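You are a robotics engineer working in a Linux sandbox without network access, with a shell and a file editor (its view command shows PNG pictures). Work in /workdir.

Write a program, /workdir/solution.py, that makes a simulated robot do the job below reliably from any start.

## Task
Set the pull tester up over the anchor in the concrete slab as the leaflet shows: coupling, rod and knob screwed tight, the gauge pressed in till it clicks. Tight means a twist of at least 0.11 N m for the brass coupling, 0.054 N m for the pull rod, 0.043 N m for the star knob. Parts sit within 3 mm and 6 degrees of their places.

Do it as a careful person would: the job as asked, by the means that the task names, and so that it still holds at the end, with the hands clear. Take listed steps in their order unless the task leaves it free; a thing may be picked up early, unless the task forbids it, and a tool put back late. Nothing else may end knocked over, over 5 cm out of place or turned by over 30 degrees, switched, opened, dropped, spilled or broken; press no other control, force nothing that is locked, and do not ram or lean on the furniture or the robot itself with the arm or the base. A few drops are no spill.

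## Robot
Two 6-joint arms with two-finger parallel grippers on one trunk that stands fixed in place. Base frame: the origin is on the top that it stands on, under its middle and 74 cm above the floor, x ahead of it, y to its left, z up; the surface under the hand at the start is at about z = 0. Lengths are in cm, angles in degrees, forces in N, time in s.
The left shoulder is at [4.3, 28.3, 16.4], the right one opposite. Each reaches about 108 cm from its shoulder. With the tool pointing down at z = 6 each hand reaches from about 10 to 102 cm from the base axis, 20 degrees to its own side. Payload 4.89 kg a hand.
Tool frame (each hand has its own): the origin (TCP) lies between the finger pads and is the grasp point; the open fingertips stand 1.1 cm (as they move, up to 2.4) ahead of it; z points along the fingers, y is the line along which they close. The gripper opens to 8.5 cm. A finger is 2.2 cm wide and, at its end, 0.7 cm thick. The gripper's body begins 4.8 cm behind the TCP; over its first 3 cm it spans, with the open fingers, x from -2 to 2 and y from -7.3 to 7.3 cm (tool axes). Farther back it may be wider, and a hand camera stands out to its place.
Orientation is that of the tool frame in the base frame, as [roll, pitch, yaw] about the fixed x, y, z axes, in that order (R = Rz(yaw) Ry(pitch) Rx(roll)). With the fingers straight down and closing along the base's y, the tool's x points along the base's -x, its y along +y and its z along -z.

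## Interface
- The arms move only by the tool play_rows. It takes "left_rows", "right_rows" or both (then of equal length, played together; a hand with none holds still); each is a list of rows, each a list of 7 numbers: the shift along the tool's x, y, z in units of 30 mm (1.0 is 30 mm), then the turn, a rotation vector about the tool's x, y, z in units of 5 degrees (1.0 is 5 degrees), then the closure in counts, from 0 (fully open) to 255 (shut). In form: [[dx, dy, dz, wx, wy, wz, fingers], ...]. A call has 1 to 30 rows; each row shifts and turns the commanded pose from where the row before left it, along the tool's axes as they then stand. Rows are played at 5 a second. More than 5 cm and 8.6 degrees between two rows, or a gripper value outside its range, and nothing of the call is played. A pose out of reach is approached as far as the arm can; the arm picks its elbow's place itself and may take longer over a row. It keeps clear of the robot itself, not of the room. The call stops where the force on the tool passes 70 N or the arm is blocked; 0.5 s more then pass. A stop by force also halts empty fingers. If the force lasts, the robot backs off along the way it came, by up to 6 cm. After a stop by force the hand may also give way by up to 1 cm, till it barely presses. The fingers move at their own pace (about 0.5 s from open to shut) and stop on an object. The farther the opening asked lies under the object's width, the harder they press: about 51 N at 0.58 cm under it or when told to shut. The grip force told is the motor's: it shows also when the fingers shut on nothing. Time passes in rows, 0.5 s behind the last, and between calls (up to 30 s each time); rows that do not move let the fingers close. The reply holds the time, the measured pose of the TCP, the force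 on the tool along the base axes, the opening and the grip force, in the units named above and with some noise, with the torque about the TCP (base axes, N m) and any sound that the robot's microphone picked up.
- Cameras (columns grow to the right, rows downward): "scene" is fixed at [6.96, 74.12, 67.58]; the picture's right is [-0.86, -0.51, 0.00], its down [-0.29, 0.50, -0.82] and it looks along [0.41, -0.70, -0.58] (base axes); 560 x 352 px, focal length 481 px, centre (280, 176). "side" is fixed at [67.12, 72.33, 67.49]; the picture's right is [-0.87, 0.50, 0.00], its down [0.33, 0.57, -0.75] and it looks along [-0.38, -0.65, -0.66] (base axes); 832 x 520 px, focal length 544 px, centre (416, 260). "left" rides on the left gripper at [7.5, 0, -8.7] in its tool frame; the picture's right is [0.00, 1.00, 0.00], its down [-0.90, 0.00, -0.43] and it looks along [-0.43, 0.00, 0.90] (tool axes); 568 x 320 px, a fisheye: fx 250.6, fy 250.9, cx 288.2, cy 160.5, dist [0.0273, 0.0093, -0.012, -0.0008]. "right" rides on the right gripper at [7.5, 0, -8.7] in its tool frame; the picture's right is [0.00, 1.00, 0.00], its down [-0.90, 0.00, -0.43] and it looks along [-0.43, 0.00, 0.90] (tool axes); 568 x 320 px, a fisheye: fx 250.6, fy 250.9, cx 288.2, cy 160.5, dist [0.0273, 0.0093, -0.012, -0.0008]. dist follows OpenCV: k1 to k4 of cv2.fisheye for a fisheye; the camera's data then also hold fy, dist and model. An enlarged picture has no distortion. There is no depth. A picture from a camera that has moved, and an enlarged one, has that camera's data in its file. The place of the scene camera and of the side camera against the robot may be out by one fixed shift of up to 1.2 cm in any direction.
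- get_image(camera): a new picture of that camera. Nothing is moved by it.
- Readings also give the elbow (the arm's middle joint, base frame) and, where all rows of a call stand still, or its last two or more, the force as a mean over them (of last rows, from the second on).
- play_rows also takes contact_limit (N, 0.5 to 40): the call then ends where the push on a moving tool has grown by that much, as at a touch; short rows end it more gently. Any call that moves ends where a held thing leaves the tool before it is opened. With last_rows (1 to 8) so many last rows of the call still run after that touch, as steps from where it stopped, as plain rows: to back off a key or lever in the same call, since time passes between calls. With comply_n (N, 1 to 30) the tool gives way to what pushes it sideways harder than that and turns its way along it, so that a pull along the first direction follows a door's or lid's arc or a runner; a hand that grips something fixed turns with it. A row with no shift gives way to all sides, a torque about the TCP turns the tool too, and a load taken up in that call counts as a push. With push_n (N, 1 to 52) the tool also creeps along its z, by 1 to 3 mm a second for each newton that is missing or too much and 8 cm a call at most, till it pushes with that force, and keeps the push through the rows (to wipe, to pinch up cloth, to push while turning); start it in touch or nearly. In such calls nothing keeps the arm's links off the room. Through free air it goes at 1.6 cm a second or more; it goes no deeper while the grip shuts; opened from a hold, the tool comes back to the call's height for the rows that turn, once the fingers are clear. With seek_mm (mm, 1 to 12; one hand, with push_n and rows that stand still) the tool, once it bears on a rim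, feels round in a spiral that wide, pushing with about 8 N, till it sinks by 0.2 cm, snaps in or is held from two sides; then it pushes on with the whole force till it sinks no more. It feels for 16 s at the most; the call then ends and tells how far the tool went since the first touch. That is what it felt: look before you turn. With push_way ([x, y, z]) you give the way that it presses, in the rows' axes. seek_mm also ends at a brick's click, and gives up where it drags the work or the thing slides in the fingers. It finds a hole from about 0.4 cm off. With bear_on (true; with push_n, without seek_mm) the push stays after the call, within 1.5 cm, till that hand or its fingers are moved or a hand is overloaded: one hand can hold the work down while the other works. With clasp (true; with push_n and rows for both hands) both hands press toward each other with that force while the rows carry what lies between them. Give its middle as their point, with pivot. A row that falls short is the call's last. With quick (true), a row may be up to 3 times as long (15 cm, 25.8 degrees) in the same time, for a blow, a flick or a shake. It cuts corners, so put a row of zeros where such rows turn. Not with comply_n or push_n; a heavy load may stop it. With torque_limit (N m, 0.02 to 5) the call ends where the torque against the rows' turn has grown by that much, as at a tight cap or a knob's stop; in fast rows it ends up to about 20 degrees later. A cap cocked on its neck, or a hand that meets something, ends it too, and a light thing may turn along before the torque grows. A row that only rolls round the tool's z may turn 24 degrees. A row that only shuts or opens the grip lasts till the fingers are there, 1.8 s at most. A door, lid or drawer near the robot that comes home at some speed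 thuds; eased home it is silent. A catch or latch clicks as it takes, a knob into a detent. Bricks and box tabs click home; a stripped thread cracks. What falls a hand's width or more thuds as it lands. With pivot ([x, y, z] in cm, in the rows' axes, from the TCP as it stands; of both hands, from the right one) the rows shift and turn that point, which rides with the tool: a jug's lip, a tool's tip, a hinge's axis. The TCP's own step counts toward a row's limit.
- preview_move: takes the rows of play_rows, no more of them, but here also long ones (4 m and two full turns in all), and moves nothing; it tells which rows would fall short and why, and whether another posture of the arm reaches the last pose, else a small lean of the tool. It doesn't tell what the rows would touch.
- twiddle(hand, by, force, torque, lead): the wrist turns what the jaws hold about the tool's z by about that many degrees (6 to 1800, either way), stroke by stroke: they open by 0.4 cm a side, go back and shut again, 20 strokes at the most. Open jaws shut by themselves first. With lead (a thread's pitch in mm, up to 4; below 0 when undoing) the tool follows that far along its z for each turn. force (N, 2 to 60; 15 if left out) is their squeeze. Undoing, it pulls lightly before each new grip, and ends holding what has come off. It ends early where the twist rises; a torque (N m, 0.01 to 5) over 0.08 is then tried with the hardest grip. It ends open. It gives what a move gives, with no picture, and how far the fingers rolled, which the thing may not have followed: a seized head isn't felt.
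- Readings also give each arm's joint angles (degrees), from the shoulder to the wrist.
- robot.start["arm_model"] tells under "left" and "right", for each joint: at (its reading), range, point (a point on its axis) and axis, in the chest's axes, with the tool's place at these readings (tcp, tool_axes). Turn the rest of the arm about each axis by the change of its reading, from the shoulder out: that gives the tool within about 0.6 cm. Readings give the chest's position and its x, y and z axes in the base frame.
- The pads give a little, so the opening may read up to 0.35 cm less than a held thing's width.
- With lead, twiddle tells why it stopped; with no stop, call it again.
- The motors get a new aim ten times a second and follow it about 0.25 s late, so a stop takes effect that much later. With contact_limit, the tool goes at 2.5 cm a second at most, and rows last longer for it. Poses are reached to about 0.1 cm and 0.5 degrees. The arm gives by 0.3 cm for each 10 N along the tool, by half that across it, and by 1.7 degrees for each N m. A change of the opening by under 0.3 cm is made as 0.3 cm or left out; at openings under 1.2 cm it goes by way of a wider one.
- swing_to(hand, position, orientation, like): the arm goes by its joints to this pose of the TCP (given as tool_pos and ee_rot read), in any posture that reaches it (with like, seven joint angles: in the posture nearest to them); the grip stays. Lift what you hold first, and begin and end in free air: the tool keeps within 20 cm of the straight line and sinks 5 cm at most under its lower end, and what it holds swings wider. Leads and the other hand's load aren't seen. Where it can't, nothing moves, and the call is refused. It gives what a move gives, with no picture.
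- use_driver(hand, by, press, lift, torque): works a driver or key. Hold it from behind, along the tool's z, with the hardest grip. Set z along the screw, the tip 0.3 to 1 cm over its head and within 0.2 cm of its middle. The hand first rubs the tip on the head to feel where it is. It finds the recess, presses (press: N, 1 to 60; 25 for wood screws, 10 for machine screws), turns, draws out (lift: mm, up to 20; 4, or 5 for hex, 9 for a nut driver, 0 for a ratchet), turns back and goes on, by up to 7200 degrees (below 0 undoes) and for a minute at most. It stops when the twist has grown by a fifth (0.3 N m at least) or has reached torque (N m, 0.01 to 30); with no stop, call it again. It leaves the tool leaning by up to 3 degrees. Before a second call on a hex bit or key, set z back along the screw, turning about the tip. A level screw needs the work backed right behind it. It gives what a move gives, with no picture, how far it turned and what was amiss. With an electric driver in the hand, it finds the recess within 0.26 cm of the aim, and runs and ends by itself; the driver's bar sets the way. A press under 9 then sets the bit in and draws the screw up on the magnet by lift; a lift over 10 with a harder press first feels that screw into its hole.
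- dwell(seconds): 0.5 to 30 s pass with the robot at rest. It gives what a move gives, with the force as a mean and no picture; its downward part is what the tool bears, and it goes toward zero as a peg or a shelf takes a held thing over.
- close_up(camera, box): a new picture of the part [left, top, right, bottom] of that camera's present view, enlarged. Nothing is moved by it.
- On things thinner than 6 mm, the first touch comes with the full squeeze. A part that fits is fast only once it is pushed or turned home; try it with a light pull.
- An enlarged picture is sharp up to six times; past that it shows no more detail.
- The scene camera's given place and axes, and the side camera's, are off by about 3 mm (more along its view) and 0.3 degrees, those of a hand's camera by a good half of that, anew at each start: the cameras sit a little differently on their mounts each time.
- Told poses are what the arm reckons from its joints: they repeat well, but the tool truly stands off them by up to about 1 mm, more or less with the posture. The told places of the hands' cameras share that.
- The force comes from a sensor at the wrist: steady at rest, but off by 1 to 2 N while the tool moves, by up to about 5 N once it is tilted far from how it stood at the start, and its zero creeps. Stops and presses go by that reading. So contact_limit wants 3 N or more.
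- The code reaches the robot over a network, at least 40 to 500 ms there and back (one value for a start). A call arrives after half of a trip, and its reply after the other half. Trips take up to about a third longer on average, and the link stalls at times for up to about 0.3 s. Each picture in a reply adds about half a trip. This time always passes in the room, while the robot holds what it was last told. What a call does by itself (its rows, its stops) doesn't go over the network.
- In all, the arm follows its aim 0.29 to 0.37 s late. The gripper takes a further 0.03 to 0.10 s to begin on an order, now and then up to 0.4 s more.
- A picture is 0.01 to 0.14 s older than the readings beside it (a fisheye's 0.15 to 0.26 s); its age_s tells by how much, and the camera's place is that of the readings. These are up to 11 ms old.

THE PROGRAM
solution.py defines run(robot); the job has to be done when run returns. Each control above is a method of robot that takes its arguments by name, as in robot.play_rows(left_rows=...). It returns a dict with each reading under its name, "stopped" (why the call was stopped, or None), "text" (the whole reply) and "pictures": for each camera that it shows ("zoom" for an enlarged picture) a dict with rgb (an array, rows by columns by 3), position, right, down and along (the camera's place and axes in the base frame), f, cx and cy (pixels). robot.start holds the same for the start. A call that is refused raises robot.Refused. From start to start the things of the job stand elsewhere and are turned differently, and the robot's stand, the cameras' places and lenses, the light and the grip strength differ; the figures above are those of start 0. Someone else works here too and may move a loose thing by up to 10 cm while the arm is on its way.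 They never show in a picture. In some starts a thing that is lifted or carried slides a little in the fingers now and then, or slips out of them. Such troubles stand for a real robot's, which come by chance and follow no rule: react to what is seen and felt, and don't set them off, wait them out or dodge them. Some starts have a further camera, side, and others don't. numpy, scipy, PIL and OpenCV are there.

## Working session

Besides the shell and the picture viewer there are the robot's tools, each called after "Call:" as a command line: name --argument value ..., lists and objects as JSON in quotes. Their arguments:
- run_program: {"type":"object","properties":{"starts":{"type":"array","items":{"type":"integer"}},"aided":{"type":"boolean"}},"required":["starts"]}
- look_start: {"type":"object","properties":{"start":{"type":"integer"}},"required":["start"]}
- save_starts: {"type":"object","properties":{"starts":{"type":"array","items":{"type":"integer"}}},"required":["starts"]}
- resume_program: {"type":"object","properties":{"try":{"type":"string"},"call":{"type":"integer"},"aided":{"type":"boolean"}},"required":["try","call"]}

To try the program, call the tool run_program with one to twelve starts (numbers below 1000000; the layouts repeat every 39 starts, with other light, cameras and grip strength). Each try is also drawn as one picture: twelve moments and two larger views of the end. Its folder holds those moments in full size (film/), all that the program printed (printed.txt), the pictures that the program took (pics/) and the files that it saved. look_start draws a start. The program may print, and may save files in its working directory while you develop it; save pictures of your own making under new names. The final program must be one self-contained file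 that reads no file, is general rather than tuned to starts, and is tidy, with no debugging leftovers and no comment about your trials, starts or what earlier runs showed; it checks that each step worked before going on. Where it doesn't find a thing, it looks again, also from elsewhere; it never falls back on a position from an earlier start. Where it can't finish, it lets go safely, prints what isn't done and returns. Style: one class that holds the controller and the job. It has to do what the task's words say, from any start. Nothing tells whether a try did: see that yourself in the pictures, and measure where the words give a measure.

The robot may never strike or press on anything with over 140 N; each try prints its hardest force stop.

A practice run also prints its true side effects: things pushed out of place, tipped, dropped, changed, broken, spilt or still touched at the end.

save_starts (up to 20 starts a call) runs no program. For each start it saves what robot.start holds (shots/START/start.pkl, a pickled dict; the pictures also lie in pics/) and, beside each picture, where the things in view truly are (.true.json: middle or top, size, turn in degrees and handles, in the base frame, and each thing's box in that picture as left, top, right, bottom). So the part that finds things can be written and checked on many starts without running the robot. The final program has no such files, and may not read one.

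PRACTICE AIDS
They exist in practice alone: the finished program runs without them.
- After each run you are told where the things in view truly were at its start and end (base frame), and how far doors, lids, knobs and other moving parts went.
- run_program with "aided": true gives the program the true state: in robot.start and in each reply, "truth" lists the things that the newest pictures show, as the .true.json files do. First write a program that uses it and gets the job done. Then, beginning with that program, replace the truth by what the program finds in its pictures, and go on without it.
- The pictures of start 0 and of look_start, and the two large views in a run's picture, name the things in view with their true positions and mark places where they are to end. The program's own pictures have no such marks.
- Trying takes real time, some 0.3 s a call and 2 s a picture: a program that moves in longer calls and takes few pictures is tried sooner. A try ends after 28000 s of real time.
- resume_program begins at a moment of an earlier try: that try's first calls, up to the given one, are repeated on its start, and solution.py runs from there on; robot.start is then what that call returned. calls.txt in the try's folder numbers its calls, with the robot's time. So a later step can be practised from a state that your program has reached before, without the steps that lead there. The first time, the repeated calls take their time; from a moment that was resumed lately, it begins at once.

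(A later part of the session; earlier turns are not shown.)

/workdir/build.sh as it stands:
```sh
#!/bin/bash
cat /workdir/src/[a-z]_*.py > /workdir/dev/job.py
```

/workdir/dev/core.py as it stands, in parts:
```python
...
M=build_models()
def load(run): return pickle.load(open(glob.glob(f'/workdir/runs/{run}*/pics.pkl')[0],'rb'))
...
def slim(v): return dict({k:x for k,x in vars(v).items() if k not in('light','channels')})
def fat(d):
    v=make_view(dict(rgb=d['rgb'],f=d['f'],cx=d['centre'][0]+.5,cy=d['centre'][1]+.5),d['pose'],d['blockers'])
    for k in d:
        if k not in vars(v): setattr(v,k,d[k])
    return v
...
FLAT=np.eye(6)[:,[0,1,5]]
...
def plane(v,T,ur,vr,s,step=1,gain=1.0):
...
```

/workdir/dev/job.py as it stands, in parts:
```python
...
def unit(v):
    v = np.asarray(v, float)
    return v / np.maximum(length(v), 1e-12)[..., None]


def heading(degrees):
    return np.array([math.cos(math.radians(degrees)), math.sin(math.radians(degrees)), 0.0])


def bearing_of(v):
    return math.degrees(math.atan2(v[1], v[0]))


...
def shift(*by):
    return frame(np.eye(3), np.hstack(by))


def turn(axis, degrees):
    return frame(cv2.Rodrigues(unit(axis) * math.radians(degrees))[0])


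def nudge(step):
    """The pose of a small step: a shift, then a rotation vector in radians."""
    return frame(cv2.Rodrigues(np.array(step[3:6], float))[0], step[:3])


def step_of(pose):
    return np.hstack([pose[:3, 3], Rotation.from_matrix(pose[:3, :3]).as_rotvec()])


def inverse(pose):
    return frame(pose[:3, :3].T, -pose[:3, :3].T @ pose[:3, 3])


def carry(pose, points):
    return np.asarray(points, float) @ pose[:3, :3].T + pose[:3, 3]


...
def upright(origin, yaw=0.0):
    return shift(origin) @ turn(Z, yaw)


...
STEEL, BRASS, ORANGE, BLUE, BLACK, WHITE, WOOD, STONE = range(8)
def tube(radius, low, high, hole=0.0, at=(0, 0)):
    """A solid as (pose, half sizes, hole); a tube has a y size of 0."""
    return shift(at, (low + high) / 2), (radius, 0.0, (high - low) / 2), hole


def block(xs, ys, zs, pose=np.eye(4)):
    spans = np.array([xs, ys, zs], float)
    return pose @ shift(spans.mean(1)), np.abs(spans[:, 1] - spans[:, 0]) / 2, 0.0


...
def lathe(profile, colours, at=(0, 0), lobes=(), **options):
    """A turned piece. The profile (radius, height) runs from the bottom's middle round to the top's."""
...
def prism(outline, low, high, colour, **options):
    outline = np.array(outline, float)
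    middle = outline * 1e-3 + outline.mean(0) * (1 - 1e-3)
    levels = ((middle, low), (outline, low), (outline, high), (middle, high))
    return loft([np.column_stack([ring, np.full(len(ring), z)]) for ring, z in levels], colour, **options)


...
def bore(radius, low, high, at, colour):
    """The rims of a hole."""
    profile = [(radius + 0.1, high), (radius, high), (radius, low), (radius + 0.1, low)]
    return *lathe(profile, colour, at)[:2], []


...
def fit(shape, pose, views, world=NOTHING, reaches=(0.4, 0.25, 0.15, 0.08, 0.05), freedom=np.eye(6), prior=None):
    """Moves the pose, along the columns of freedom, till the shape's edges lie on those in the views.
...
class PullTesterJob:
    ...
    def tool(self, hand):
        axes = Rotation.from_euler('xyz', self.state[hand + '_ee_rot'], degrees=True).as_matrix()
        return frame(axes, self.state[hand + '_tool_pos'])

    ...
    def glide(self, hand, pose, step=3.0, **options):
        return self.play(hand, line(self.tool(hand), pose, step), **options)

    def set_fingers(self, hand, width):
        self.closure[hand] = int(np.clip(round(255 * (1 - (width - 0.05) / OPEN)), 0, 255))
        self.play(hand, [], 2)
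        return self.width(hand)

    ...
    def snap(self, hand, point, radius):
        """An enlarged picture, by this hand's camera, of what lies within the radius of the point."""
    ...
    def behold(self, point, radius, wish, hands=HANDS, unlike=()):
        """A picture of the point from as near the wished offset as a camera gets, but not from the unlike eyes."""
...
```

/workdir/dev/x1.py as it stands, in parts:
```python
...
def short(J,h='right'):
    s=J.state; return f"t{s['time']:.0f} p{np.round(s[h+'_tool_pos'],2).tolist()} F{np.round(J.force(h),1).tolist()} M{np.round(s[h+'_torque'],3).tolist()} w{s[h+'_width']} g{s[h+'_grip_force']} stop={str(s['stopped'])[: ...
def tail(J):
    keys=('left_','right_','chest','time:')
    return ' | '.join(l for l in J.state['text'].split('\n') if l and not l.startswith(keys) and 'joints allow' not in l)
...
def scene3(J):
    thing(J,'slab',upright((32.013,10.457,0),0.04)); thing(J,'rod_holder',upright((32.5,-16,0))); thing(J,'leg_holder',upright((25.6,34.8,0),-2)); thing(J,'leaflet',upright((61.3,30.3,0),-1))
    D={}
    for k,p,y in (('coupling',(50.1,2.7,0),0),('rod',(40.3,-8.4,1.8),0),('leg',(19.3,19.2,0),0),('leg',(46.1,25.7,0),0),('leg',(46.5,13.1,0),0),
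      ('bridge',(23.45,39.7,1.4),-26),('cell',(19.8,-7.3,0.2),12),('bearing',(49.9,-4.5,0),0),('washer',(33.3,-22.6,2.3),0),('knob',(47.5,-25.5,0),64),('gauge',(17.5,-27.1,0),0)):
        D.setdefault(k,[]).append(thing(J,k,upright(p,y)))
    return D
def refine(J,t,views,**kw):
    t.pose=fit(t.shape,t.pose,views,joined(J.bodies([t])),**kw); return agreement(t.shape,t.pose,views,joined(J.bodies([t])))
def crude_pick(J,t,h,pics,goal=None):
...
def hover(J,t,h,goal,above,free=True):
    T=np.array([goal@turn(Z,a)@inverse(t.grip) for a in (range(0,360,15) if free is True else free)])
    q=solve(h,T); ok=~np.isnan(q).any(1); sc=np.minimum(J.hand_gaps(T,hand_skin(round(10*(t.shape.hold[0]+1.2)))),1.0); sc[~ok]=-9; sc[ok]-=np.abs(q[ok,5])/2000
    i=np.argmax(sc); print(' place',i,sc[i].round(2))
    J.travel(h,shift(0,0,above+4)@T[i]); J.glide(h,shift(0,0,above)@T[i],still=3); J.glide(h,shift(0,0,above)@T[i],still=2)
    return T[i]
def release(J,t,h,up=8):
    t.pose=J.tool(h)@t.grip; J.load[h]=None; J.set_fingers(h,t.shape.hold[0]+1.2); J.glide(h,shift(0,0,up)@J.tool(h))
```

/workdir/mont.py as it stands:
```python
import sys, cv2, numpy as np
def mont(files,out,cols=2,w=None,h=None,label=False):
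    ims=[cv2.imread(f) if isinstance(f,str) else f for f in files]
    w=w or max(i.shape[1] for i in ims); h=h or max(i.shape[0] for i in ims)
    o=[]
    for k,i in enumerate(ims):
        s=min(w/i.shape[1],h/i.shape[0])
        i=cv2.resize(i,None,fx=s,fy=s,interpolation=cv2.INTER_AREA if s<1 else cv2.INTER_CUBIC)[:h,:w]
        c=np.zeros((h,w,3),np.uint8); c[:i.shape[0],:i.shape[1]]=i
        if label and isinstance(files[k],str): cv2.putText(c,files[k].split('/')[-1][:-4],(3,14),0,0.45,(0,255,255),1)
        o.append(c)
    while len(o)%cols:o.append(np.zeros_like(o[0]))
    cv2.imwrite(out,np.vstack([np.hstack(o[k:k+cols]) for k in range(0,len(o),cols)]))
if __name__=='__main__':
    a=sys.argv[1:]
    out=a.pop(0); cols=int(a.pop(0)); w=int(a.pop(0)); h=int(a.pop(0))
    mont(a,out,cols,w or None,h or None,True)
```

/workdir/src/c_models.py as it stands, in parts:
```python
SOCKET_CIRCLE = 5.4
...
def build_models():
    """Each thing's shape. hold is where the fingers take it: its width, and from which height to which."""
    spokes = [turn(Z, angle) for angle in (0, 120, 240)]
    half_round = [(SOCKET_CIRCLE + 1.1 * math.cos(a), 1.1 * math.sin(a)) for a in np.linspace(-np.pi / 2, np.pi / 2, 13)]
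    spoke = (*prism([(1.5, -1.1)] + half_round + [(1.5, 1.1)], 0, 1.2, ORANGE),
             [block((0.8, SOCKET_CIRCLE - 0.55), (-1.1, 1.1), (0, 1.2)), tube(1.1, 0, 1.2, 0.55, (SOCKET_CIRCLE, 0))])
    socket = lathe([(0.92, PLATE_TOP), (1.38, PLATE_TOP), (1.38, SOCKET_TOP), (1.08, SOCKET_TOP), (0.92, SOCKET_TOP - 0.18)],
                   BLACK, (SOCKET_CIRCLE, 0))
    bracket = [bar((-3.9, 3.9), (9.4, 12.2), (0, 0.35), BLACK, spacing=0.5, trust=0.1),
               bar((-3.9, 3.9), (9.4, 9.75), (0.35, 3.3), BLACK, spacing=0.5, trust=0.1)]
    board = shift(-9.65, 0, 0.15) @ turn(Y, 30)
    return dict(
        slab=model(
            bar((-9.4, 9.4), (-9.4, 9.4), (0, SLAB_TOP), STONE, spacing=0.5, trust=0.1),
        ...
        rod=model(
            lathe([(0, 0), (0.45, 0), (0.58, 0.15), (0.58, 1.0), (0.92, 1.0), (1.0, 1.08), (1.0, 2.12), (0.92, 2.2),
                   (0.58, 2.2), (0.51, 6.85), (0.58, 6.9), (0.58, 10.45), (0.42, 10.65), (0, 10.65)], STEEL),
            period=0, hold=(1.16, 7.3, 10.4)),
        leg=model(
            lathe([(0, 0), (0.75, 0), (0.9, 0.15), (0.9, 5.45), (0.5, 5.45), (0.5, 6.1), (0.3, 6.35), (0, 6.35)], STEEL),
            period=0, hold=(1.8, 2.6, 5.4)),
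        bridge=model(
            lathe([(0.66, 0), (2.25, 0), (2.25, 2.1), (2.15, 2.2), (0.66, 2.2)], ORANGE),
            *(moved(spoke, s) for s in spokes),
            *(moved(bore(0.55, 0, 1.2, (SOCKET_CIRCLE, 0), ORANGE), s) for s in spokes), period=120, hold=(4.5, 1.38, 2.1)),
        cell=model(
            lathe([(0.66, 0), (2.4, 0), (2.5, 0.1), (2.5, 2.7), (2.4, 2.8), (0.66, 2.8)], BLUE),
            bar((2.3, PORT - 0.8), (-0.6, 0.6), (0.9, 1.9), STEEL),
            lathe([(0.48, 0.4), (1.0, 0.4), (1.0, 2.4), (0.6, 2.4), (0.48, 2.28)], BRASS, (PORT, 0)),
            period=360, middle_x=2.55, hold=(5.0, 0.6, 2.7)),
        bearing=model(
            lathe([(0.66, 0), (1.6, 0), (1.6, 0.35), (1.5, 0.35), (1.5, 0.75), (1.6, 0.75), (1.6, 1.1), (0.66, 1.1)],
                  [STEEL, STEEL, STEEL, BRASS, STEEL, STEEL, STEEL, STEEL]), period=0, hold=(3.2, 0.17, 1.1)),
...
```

Call:
run_program --starts '[3]'

```text
start 3: the program ran to its end; ended at 152 s after 32 calls; force stops 0; side effects: none; picture: runs/008_start3/film.png
truly, at the start (base frame, cm): tester leg middle [19.3, 19.2, 3.2], turned 59.0 degrees; tester leg middle [46.1, 25.7, 3.2], turned -128.0 degrees; tester leg middle [46.5, 13.1, 3.2], turned -9.0 degrees; tester bridge middle [25.0, 38.9, 2.5], turned -116.0 degrees; load cell middle [22.2, -6.8, 2.0], turned 12.0 degrees; thrust bearing middle [49.9, -4.5, 0.6], turned 153.0 degrees; hardened washer middle [33.3, -22.6, 2.5], turned -90.0 degrees; brass coupling middle [50.1, 2.7, 1.7], turned -91.0 degrees; pull rod middle [40.3, -8.4, 7.1], turned -90.0 degrees; star knob middle [47.5, -25.5, 1.6], turned 64.0 degrees; force gauge middle [17.5, -27.1, 2.0], turned 31.0 degrees; pull tester leaflet middle [61.3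, 30.3, 13.3], turned -91.0 degrees; gauge holder middle [32.5, -16.0, 1.4], turned -90.0 degrees; leg and bridge holder middle [25.6, 34.8, 1.5], turned -92.0 degrees
truly, at the end (base frame, cm): tester leg middle [19.3, 19.2, 3.2], turned 59.0 degrees; tester leg middle [46.1, 25.7, 3.2], turned -128.0 degrees; tester leg middle [46.5, 13.1, 3.2], turned -9.0 degrees; tester bridge middle [25.0, 38.9, 2.5], turned -116.0 degrees; load cell middle [22.2, -6.8, 2.0], turned 12.0 degrees; thrust bearing middle [49.9, -4.5, 0.6], turned 153.0 degrees; hardened washer middle [33.3, -22.6, 2.5], turned -90.0 degrees; brass coupling middle [32.0, 10.5, 8.5], turned 113.0 degrees; pull rod middle [40.3, -8.4, 7.1], turned -90.0 degrees; star knob middle [47.5, -25.5, 1.6], turned 64.0 degrees; force gauge middle [17.5, -27.1, 2.0], turned 31.0 degrees; leg and bridge holder middle [25.6, 34.8, 1.5], turned -92.0 degrees; gauge holder middle [32.5, -16.0, 1.4], turned -90.0 degrees; pull tester leaflet middle [61.3, 30.3, 13.3], turned -91.0 degrees
slab [32.022 10.456  0.   ] [ 0.087 -0.195 -0.291  0.002  0.001  0.   ]
coupling agree [0.81 2.  ] [50.104  2.649 -0.035] 0.2
 grasp 45 1.0
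  t37 p[50.1, 2.66, 3.5] F[0.2, 0.2, 0.6] M[-0.01, 0.08, 0.02] w2.53 g45.4 stop=None
  inhand [ 0.016 -0.005  3.535] [ 0.017 -0.005  3.535] [0.84 0.87]
 place 1 0.92
t46 p[32.0, 10.52, 12.16] F[0.3, 0.2, -1.3] M[0.03, 0.07, 0.01] w2.53 g45.7 stop=None
down t49 p[32.01, 10.46, 10.93] F[0.4, -0.4, 1.3] M[0.08, 0.05, 0.01] w2.53 g45.7 stop=stopped in row 7 (right hand): the force on the tool changed above seat 0.8149798273133833 stopped in row 7 (right hand): the force on the tool changed by as much as was asked; the commanded pose now lies on the row's line, as far along as the tool got
t50 p[32.01, 10.46, 10.93] F[0.4, -0.3, 0.7] M[0.04, 0.03, 0.03] w2.53 g45.7 stop=None
tw t117 p[32.02, 10.46, 10.47] F[0.5, -0.2, -0.1] M[0.06, 0.09, 0.01] w3.84 g0.0 stop=None above seat 0.3549798273133842 fingers rolled: 1060.0 | strokes: 7
tw t152 p[32.02, 10.46, 10.31] F[0.1, -0.2, 0.1] M[0.03, 0.0, 0.02] w3.81 g0.1 stop=the twist at the wrist rose to the torque asked for above seat 0.19497982731338404 fingers rolled: 181.0 | strokes: 4 | stopped: the twist at the wrist rose to the torque asked for
```

```bash
cd /workdir/dev; cat > show.py <<'E'
import sys,pickle,cv2,glob
sys.path.insert(0,'/workdir')
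from mont import mont
run=sys.argv[1]; P=pickle.load(open(glob.glob(f'/workdir/runs/{run}*/pics.pkl')[0],'rb'))
cols=int(sys.argv[2]); sz=int(sys.argv[3]); idx=[int(a) for a in sys.argv[4:]] or range(len(P))
ims=[]
for i in idx:
    im=P[i]['rgb'][:,:,::-1].copy(); cv2.putText(im,f"{i} {P[i].get('tag','')}",(4,22),0,0.7,(0,255,255),2); ims.append(im)
mont(ims,'/workdir/v/a.png',cols,sz,sz)
E
python3 show.py 008 3 480; tail -12 ../runs/008_start3/calls.txt | cut -c1-200; ls ../runs/008_start3
```

```text
21 39.5 s play_rows
22 39.8 s close_up
23 42.4 s play_rows
24 44.4 s play_rows
25 46.0 s play_rows
26 46.3 s close_up
27 48.7 s play_rows
28 50.3 s play_rows
29 116.8 s twiddle
30 117.1 s close_up
31 151.7 s twiddle
32 152.1 s close_up
calls.txt
film
film.png
pics
pics.pkl
printed.txt
solution.py
```

View /workdir/v/a.png

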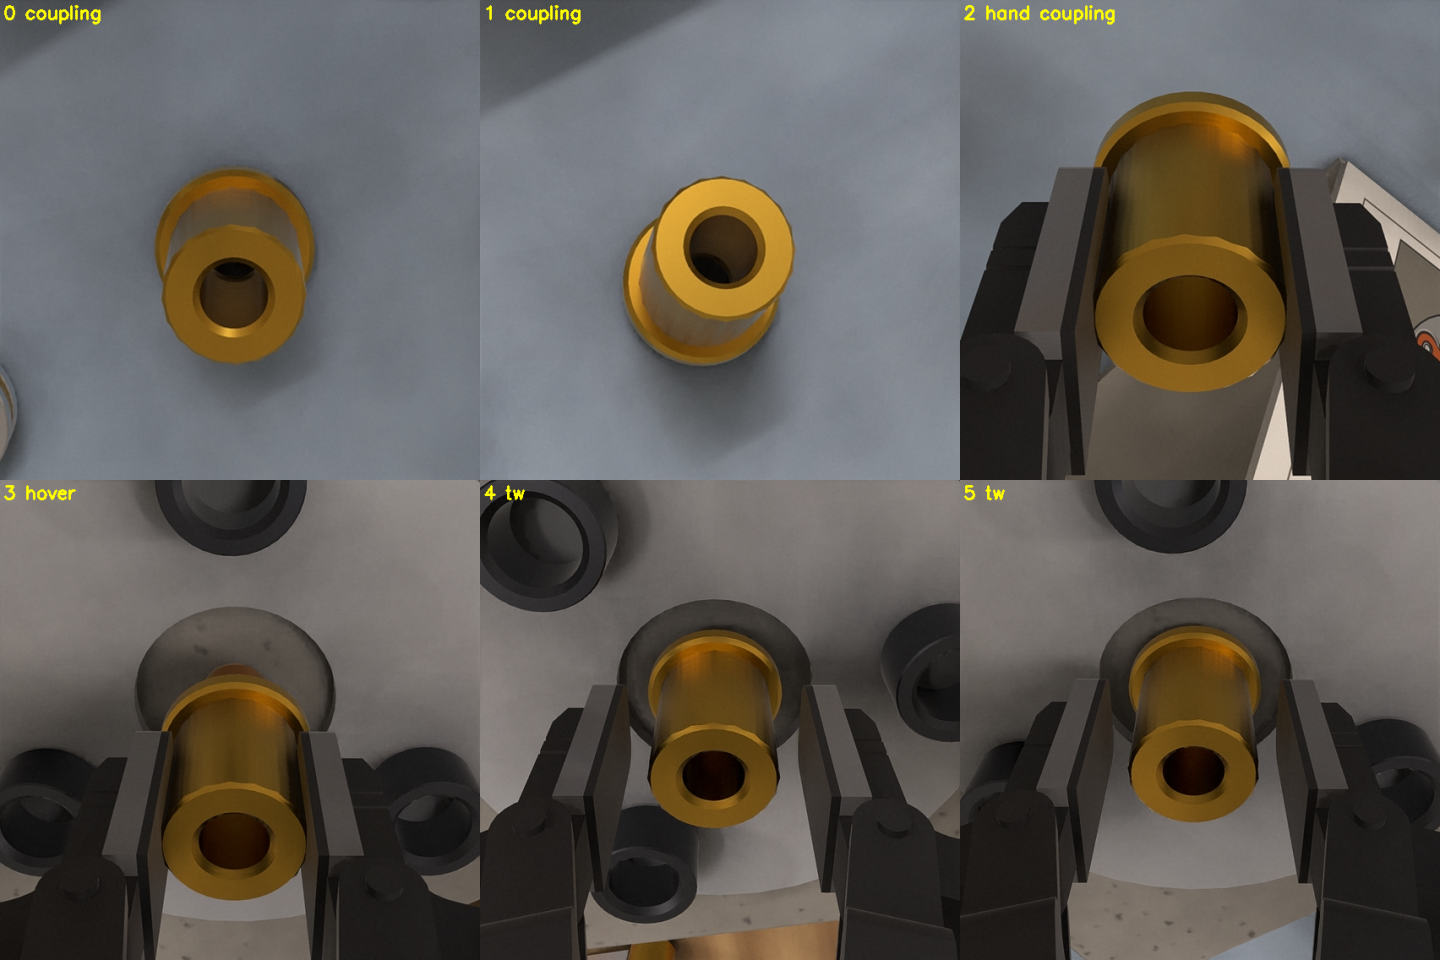

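```bash
cd /workdir; cat >> dev/x1.py <<'E'
def curve(J,h,w,steps):
    J.set_fingers(h,0); J.state=J.robot.dwell(seconds=0.6); out=[(0,J.state[h+'_torque'][2])]; a=0; T0=J.tool(h)
    for s in steps:
        J.state=J.robot.play_rows(**{h+'_rows':[[0,0,0,0,0,s/5,255]]+[[0]*6+[255]]*2}); a+=s
        out.append((a,round(math.degrees(step_of(inverse(T0)@J.tool(h))[5]),1),J.state[h+'_torque'][2]))
    print('curve',out); J.set_fingers(h,w+1.2)
def screw(J,h,T,torque,force=20):
    for k in range(4):
        J.state=J.robot.twiddle(hand=h,by=1800,force=force,torque=torque,lead=1.75); print(' tw',short(J,h),'above seat %.2f'%(J.tool(h)[2,3]-T[2,3]),tail(J)[:40])
        if J.state['stopped']: break
def lower(J,h,T,limit=5):
    J.glide(h,shift(0,0,-0.3)@T,0.25,contact_limit=limit); print(' down',short(J,h),'above seat %.2f'%(J.tool(h)[2,3]-T[2,3]),tail(J)[230:])
E
cat > solution.py <<'E'
import sys; sys.path.insert(0,'/workdir/dev')
from x1 import *
def run(robot):
    s0=pickle.load(open('/workdir/shots/3/start.pkl','rb')); 
    robot.start=dict(robot.dwell(seconds=0.5),pictures=s0['pictures'])
    J=PullTesterJob(robot); pics=[]
    try: go(J,robot,pics)
    finally: pickle.dump(pics,open('pics.pkl','wb'))
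def go(J,robot,pics):
    h='right'; D=scene3(J); slab=J.things[0]; slab.pose=S=upright((32.022,10.456,0),0.04); J.mount[h]=nudge([ 0.087,-0.195,-0.291,0.002,0.001,0])
    def pic(tag,z,r=5,p=None):
        v=J.snap(h,(S[:3,3] if p is None else p)*[1,1,0]+z*Z,r); v.tag=tag; pics.append(slim(v))
    D['coupling'][0].pose=S@shift(0,0,6.8)
    curve(J,h,2.6,[2,2,2,2,2,2,-4,-4])
    J.glide(h,shift(0,0,8)@J.tool(h))
    t=D['rod'][0]; crude_pick(J,t,h,pics)
    T=hover(J,t,h,S@shift(0,0,9.2),2.0); pic('hover',11); lower(J,h,T); screw(J,h,T,0.11); pic('rod',12)
    curve(J,h,1.2,[2,2,2,2,2,-4,-4]); t.pose=S@shift(0,0,9.2); J.load[h]=None; J.glide(h,shift(0,0,8)@J.tool(h))
    for t,a in zip(D['leg'],(120,240,0)):
        crude_pick(J,t,h,pics); G=S@turn(Z,a)@shift(5.4,0,6.9)
        T=hover(J,t,h,G,2.5); lower(J,h,T); release(J,t,h,10)
    t=D['bridge'][0]; crude_pick(J,t,h,pics)
    T=hover(J,t,h,S@shift(0,0,12.35),8.5,(0,120,240)); pic('hover',20,7); lower(J,h,T); pic('bridge',13,7); release(J,t,h,10)
E
```

```text
(no output)
```

Call:
resume_program --try "008_start3" --call 31

```text
start 3: the program ran to its end; ended at 506 s after 113 calls; force stops 0; side effects: none; picture: runs/009_start3/film.png
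truly, at the start (base frame, cm): tester leg middle [19.3, 19.2, 3.2], turned 59.0 degrees; tester leg middle [46.1, 25.7, 3.2], turned -128.0 degrees; tester leg middle [46.5, 13.1, 3.2], turned -9.0 degrees; tester bridge middle [25.0, 38.9, 2.5], turned -116.0 degrees; load cell middle [22.2, -6.8, 2.0], turned 12.0 degrees; thrust bearing middle [49.9, -4.5, 0.6], turned 153.0 degrees; hardened washer middle [33.3, -22.6, 2.5], turned -90.0 degrees; brass coupling middle [50.1, 2.7, 1.7], turned -91.0 degrees; pull rod middle [40.3, -8.4, 7.1], turned -90.0 degrees; star knob middle [47.5, -25.5, 1.6], turned 64.0 degrees; force gauge middle [17.5, -27.1, 2.0], turned 31.0 degrees; pull tester leaflet middle [61.3, 30.3, 13.3], turned -91.0 degrees; gauge holder middle [32.5, -16.0, 1.4], turned -90.0 degrees; leg and bridge holder middle [25.6, 34.8, 1.5], turned -92.0 degrees
truly, at the end (base frame, cm): tester leg middle [29.3, 15.2, 10.2], turned 132.0 degrees; tester leg middle [29.3, 5.8, 10.2], turned -155.0 degrees; tester leg middle [37.4, 10.5, 10.2], turned -5.0 degrees; tester bridge middle [33.4, 10.5, 13.5], turned -90.0 degrees; load cell middle [22.2, -6.8, 2.0], turned 12.0 degrees; thrust bearing middle [49.9, -4.5, 0.6], turned 153.0 degrees; hardened washer middle [33.3, -22.6, 2.5], turned -90.0 degrees; brass coupling middle [32.0, 10.5, 8.5], turned 107.0 degrees; pull rod middle [32.0, 10.5, 14.5], turned 103.0 degrees; star knob middle [47.5, -25.5, 1.6], turned 64.0 degrees; force gauge middle [17.5, -27.1, 2.0], turned 31.0 degrees; leg and bridge holder middle [25.6, 34.8, 1.5], turned -92.0 degrees; gauge holder middle [32.5, -16.0, 1.4], turned -90.0 degrees; pull tester leaflet middle [61.3, 30.3, 13.3], turned -91.0 degrees
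3, 0.3] M[0.13, 0.1, 0.01] w1.12 g45.6 stop=None
  inhand [-0.043 -0.029  9.627] [-0.073 -0.029  9.627] [0.69 0.86]
 place 1 1.0
 down t198 p[32.02, 10.49, 19.72] F[0.8, -0.1, 0.4] M[0.09, 0.09, 0.0] w1.12 g46.1 stop=stopped in row 7 (right hand): the force on the tool changed above seat 0.89 
 tw t260 p[32.04, 10.48, 19.24] F[0.7, -0.6, -0.2] M[0.12, 0.11, 0.02] w1.84 g0.0 stop=None above seat 0.41 fingers rolled: 1050.0 | strokes: 7
 tw t320 p[32.02, 10.46, 18.63] F[0.3, -0.6, 0.0] M[0.12, 0.07, 0.01] w1.84 g0.1 stop=None above seat -0.20 fingers rolled: 900.0 | strokes: 6
 tw t342 p[32.03, 10.47, 18.58] F[0.3, -0.6, 0.0] M[0.09, 0.05, 0.02] w1.84 g0.1 stop=the twist at the wrist rose to the torque asked for above seat -0.25 fingers rolled: 18.0 | strokes: 2 | stop
curve [(0, 0.02), (2, 1.9, 0.11), (4, 3.6, 0.19), (6, 5.8, 0.21), (8, 7.7, 0.22), (10, 9.6, 0.19), (6, 6.2, -0.09), (2, 2.2, -0.08)]
leg agree [0.81 2.  ] [19.295 19.187 -0.07 ] 0.1
 grasp 0 0.97
  t378 p[19.31, 19.22, 4.94] F[-0.0, -0.6, -0.1] M[0.05, 0.02, 0.01] w1.76 g45.7 stop=None
  inhand [ 0.034 -0.032  5.01 ] [-0.027 -0.032  5.01 ] [0.69 0.87]
 place 21 0.99
 down t392 p[29.3, 15.1, 11.9] F[0.8, -0.5, 0.1] M[0.08, 0.11, 0.04] w1.76 g46.2 stop=stopped in row 13 (right hand): the force on the tool change above seat -0.01 
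leg agree [0.8 2. ] [46.112 25.636 -0.115] 0.2
 grasp 45 1.0
  t412 p[46.11, 25.58, 4.87] F[0.4, -0.9, 0.1] M[0.12, 0.05, 0.03] w1.76 g45.8 stop=None
  inhand [-0.04   0.031  4.985] [-0.042  0.031  4.985] [0.63 0.85]
 place 6 0.98
 down t426 p[29.28, 5.73, 12.04] F[0.8, -0.6, -1.0] M[0.17, 0.11, 0.02] w1.76 g46.2 stop=stopped in row 13 (right hand): the force on the tool change above seat 0.16 
leg agree [0.8 2. ] [46.563 13.04  -0.053] 0.2
 grasp 45 1.0
  t444 p[46.55, 13.07, 4.95] F[0.5, -0.8, 0.1] M[0.13, 0.05, 0.01] w1.79 g46.1 stop=None
  inhand [ 0.027 -0.022  5.003] [-0.025 -0.022  5.003] [0.66 0.91]
 place 0 1.0
 down t456 p[37.4, 10.49, 11.98] F[0.7, -0.5, 1.0] M[0.17, 0.11, 0.04] w1.79 g45.7 stop=stopped in row 13 (right hand): the force on the tool change above seat 0.08 
bridge agree [0.34 1.99] [23.717 39.498  1.394] 3.2
 grasp 90 1.0
  t483 p[23.87, 39.7, 4.92] F[0.4, -0.9, 0.1] M[0.14, 0.04, 0.02] w4.4 g45.4 stop=None
  inhand [0.046 0.062 3.534] [0.162 0.062 3.534] [0.34 0.88]
 place 0 0.96
 down t502 p[32.09, 10.65, 15.99] F[0.0, -0.9, 1.8] M[0.16, 0.09, 0.03] w4.4 g45.8 stop=stopped in row 8 (right hand): the force on the tool changed above seat 0.11
```

```bash
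cd /workdir/dev; head -c 700 ../runs/009_start3/printed.txt; python3 show.py 009 6 310; grep -n "" ../runs/009_start3/calls.txt | tail -3
```

```text
curve [(0, 0.03), (2, 1.4, 0.21), (4, 3.7, 0.21), (6, 5.4, 0.21), (8, 7.4, 0.35), (10, 9.4, 0.32), (12, 11.5, 0.26), (8, 8.3, -0.2), (4, 4.3, -0.18)]
rod agree [0.71 1.97] [40.284 -8.405  1.753] 0.2
 grasp 30 1.0
  t187 p[40.27, -8.34, 11.38] F[0.3, -0.3, 0.3] M[0.13, 0.1, 0.01] w1.12 g45.6 stop=None
  inhand [-0.043 -0.029  9.627] [-0.073 -0.029  9.627] [0.69 0.86]
 place 1 1.0
 down t198 p[32.02, 10.49, 19.72] F[0.8, -0.1, 0.4] M[0.09, 0.09, 0.0] w1.12 g46.1 stop=stopped in row 7 (right hand): the force on the tool changed above seat 0.89 
 tw t260 p[32.04, 10.48, 19.24] F[0.7, -0.6, -0.2] M[0.12, 0.11, 0.02] w1.84 g0.0 stop=None above seat 0.41 fingers rolled: 1050.0 | strokes: 7
 tw t320142:142 502.2 s close_up
143:143 503.9 s play_rows
144:144 506.1 s play_rows
```

View /workdir/v/a.png

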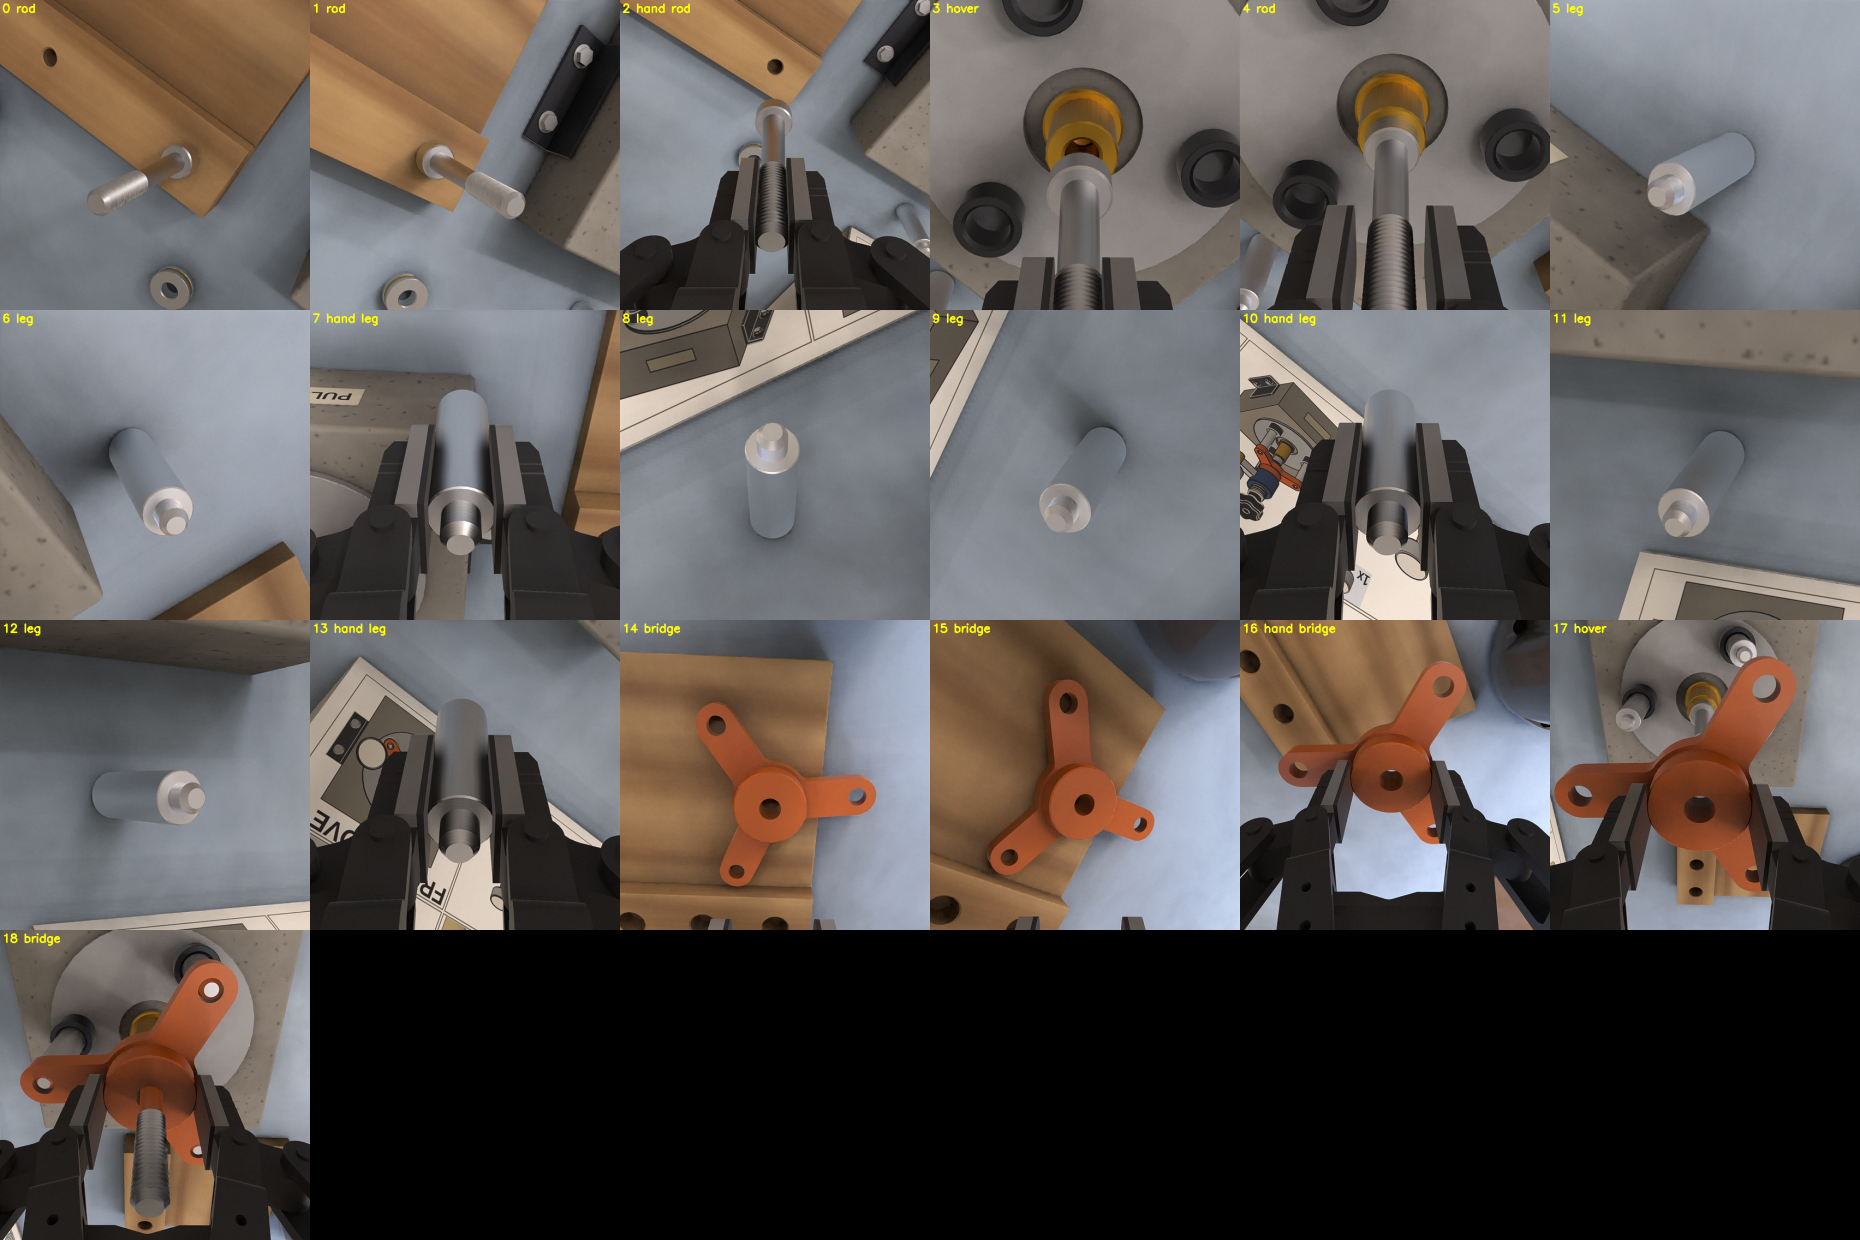

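```bash
cd /workdir/dev; cat > t1.py <<'E'
from core import *
P=[fat(p) for p in load('009')]
B=fit(M['bridge'],upright((23.7,39.5,1.4),-26),P[14:16],freedom=FLAT); print(B[:3,3],bearing_of(B[:3,0]))
ims=[plane(P[i],B@shift(0,0,z),(-4,7.5),(-5.75,5.75),52,gain=0.8) for i in (14,15) for z in (0,1.2,2.2)]
mont(ims,'/workdir/v/a.png',3)
Q=load('005'); mont([Q[i]['rgb'][:,:,::-1] for i in (10,11)],'/workdir/v/b.png',2)
E
python3 t1.py
```

```text
[23.797 39.395  1.4  ] -25.94072273044232
```

View /workdir/v/a.png

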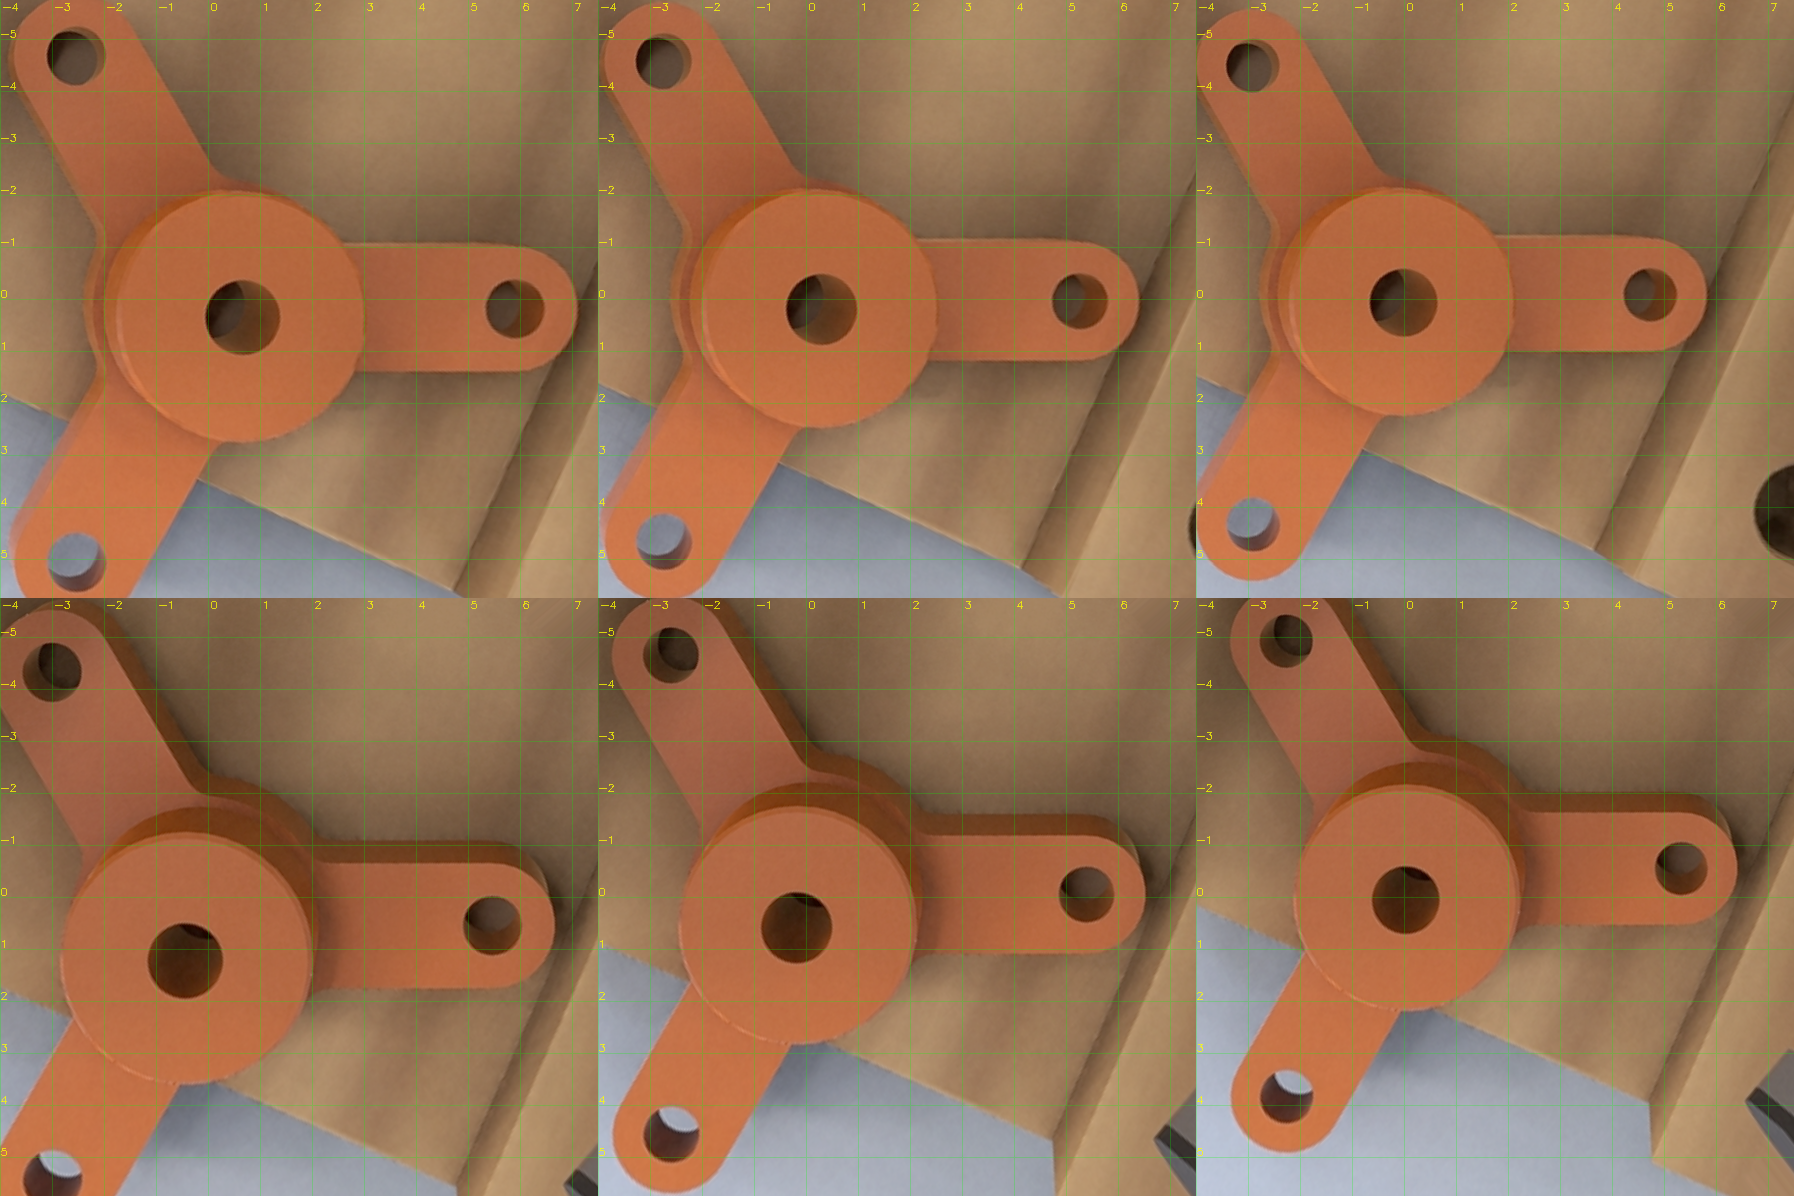

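View /workdir/v/b.png

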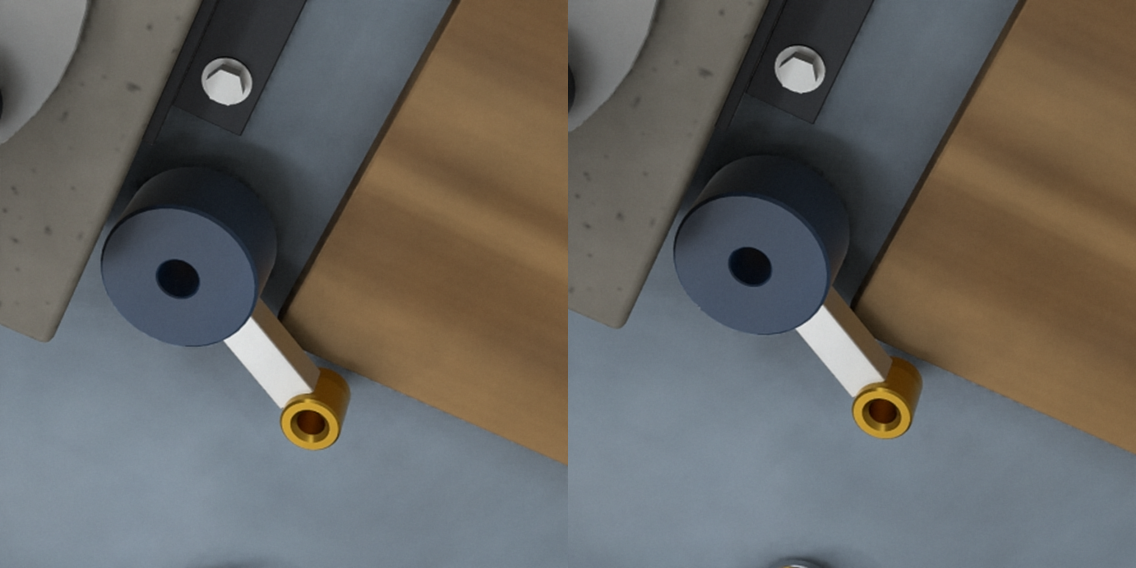

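```bash
cd /workdir; python3 - <<'E'
p='/workdir/src/c_models.py'; s=open(p).read()
s=s.replace('''(SOCKET_CIRCLE + 1.1 * math.cos(a), 1.1 * math.sin(a))''','''(SOCKET_CIRCLE + 1.15 * math.cos(a), 1.15 * math.sin(a))''')
s=s.replace('''prism([(1.5, -1.1)] + half_round + [(1.5, 1.1)], 0, 1.2, ORANGE),
             [block((0.8, SOCKET_CIRCLE - 0.55), (-1.1, 1.1), (0, 1.2)), tube(1.1, 0, 1.2, 0.55, (SOCKET_CIRCLE, 0))])''','''prism([(1.5, -1.15)] + half_round + [(1.5, 1.15)], 0, 1.0, ORANGE),
             [block((0.8, SOCKET_CIRCLE - 0.53), (-1.15, 1.15), (0, 1.0)), tube(1.15, 0, 1.0, 0.53, (SOCKET_CIRCLE, 0))])''')
s=s.replace("lathe([(0.66, 0), (2.25, 0), (2.25, 2.1), (2.15, 2.2), (0.66, 2.2)], ORANGE)","lathe([(0.65, 0), (2.45, 0), (2.45, 1.0), (2.2, 1.0), (2.2, 2.12), (2.12, 2.2), (0.65, 2.2)], ORANGE)")
s=s.replace("bore(0.55, 0, 1.2, (SOCKET_CIRCLE, 0), ORANGE)","bore(0.53, 0, 1.0, (SOCKET_CIRCLE, 0), ORANGE)").replace("hold=(4.5, 1.38, 2.1)","hold=(4.4, 1.18, 2.1)")
open(p,'w').write(s)
E
./build.sh; python3 - <<'E'
p='/workdir/solution.py'; s=open(p).read()
i=s.index("    D['coupling'][0].pose")
s=s[:i]+'''    D['coupling'][0].pose=S@shift(0,0,6.8); D['rod'][0].pose=S@shift(0,0,9.2); D['bridge'][0].pose=S@shift(0,0,12.45)
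    for t,a in zip(D['leg'],(120,240,0)): t.pose=S@turn(Z,a)@shift(5.4,0,7.0)
    def round_views(p,r,tag,angles=(180,270,30)):
        for a in angles:
            v=J.behold(p,r,22*unit(Z+0.9*heading(a)),(h,)); v.tag=tag; pics.append(slim(v))
    t=D['cell'][0]; t.pose=upright((19.75,-7.3,0.3),12)@turn(Y,-7)
    round_views(carry(t.pose,t.shape.middle),6,'cell',(100,220,330))
    refine(J,t,[fat(p) for p in pics],reaches=(0.6,0.4,0.3,0.2,0.1,0.05))
    crude_pick(J,t,h,pics)
    T=hover(J,t,h,S@shift(0,0,14.65)@turn(Z,-90),6.2,(0,)); lower(J,h,T); release(J,t,h,10)
    round_views(carry(t.pose,t.shape.middle),6,'cell',(150,270,30))
    t=D['bearing'][0]; crude_pick(J,t,h,pics)
    T=hover(J,t,h,S@shift(0,0,17.45),3.4); lower(J,h,T); release(J,t,h,6)
    t=D['washer'][0]; crude_pick(J,t,h,pics)
    T=hover(J,t,h,S@shift(0,0,18.55),2.4); lower(J,h,T); release(J,t,h,6)
    t=D['knob'][0]; t.pose=upright((47.5,-25.5,0),64+90); crude_pick(J,t,h,pics)
    T=hover(J,t,h,S@shift(0,0,18.85),2.2); lower(J,h,T); screw(J,h,T,0.1); pic('knob',20)
    curve(J,h,5.2,[2,2,2,2,-2]); t.pose=S@shift(0,0,18.85); J.load[h]=None; J.glide(h,shift(0,0,8)@J.tool(h))
    round_views(S[:3,3]+[0,-2.5,18],7,'knob',(200,330))
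'''
open(p,'w').write(s)
E
```

```text
(no output)
```

Call:
resume_program --try "009_start3" --call 144

```text
start 3: the program crashed; ended at 532 s after 11 calls; force stops 0; side effects: none; picture: runs/010_start3/film.png
truly, at the start (base frame, cm): tester leg middle [19.3, 19.2, 3.2], turned 59.0 degrees; tester leg middle [46.1, 25.7, 3.2], turned -128.0 degrees; tester leg middle [46.5, 13.1, 3.2], turned -9.0 degrees; tester bridge middle [25.0, 38.9, 2.5], turned -116.0 degrees; load cell middle [22.2, -6.8, 2.0], turned 12.0 degrees; thrust bearing middle [49.9, -4.5, 0.6], turned 153.0 degrees; hardened washer middle [33.3, -22.6, 2.5], turned -90.0 degrees; brass coupling middle [50.1, 2.7, 1.7], turned -91.0 degrees; pull rod middle [40.3, -8.4, 7.1], turned -90.0 degrees; star knob middle [47.5, -25.5, 1.6], turned 64.0 degrees; force gauge middle [17.5, -27.1, 2.0], turned 31.0 degrees; pull tester leaflet middle [61.3, 30.3, 13.3], turned -91.0 degrees; gauge holder middle [32.5, -16.0, 1.4], turned -90.0 degrees; leg and bridge holder middle [25.6, 34.8, 1.5], turned -92.0 degrees
truly, at the end (base frame, cm): tester leg middle [29.3, 15.2, 10.2], turned 132.0 degrees; tester leg middle [29.3, 5.8, 10.2], turned -155.0 degrees; tester leg middle [37.4, 10.5, 10.2], turned -5.0 degrees; tester bridge middle [33.4, 10.5, 13.5], turned -90.0 degrees; load cell middle [22.2, -6.8, 2.0], turned 12.0 degrees; thrust bearing middle [49.9, -4.5, 0.6], turned 153.0 degrees; hardened washer middle [33.3, -22.6, 2.5], turned -90.0 degrees; brass coupling middle [32.0, 10.5, 8.5], turned 107.0 degrees; pull rod middle [32.0, 10.5, 14.5], turned 103.0 degrees; star knob middle [47.5, -25.5, 1.6], turned 64.0 degrees; force gauge middle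 [17.5, -27.1, 2.0], turned 31.0 degrees; gauge holder middle [32.5, -16.0, 1.4], turned -90.0 degrees
cell agree [0.73 1.98] [19.876 -7.329  0.174] 6.9
 grasp 345 0.85
Traceback (most recent call last):
  File "solution.py", line 7, in run
    try: go(J,robot,pics)
         ~~^^^^^^^^^^^^^^
  File "solution.py", line 21, in go
    crude_pick(J,t,h,pics)
    ~~~~~~~~~~^^^^^^^^^^^^
  File "/workdir/dev/x1.py", line 33, in crude_pick
    J.travel(h,shift(0,0,8)@T[i]); J.set_fingers(h,w+1.2); J.glide(h,T[i],still=3); J.set_fingers(h,0); print(' ',short(J,h))
    ~~~~~~~~^^^^^^^^^^^^^^^^^^^^^
  File "/workdir/dev/job.py", line 870, in travel
    raise RuntimeError(f'the {hand} arm has no free way')
RuntimeError: the right arm has no free way
```

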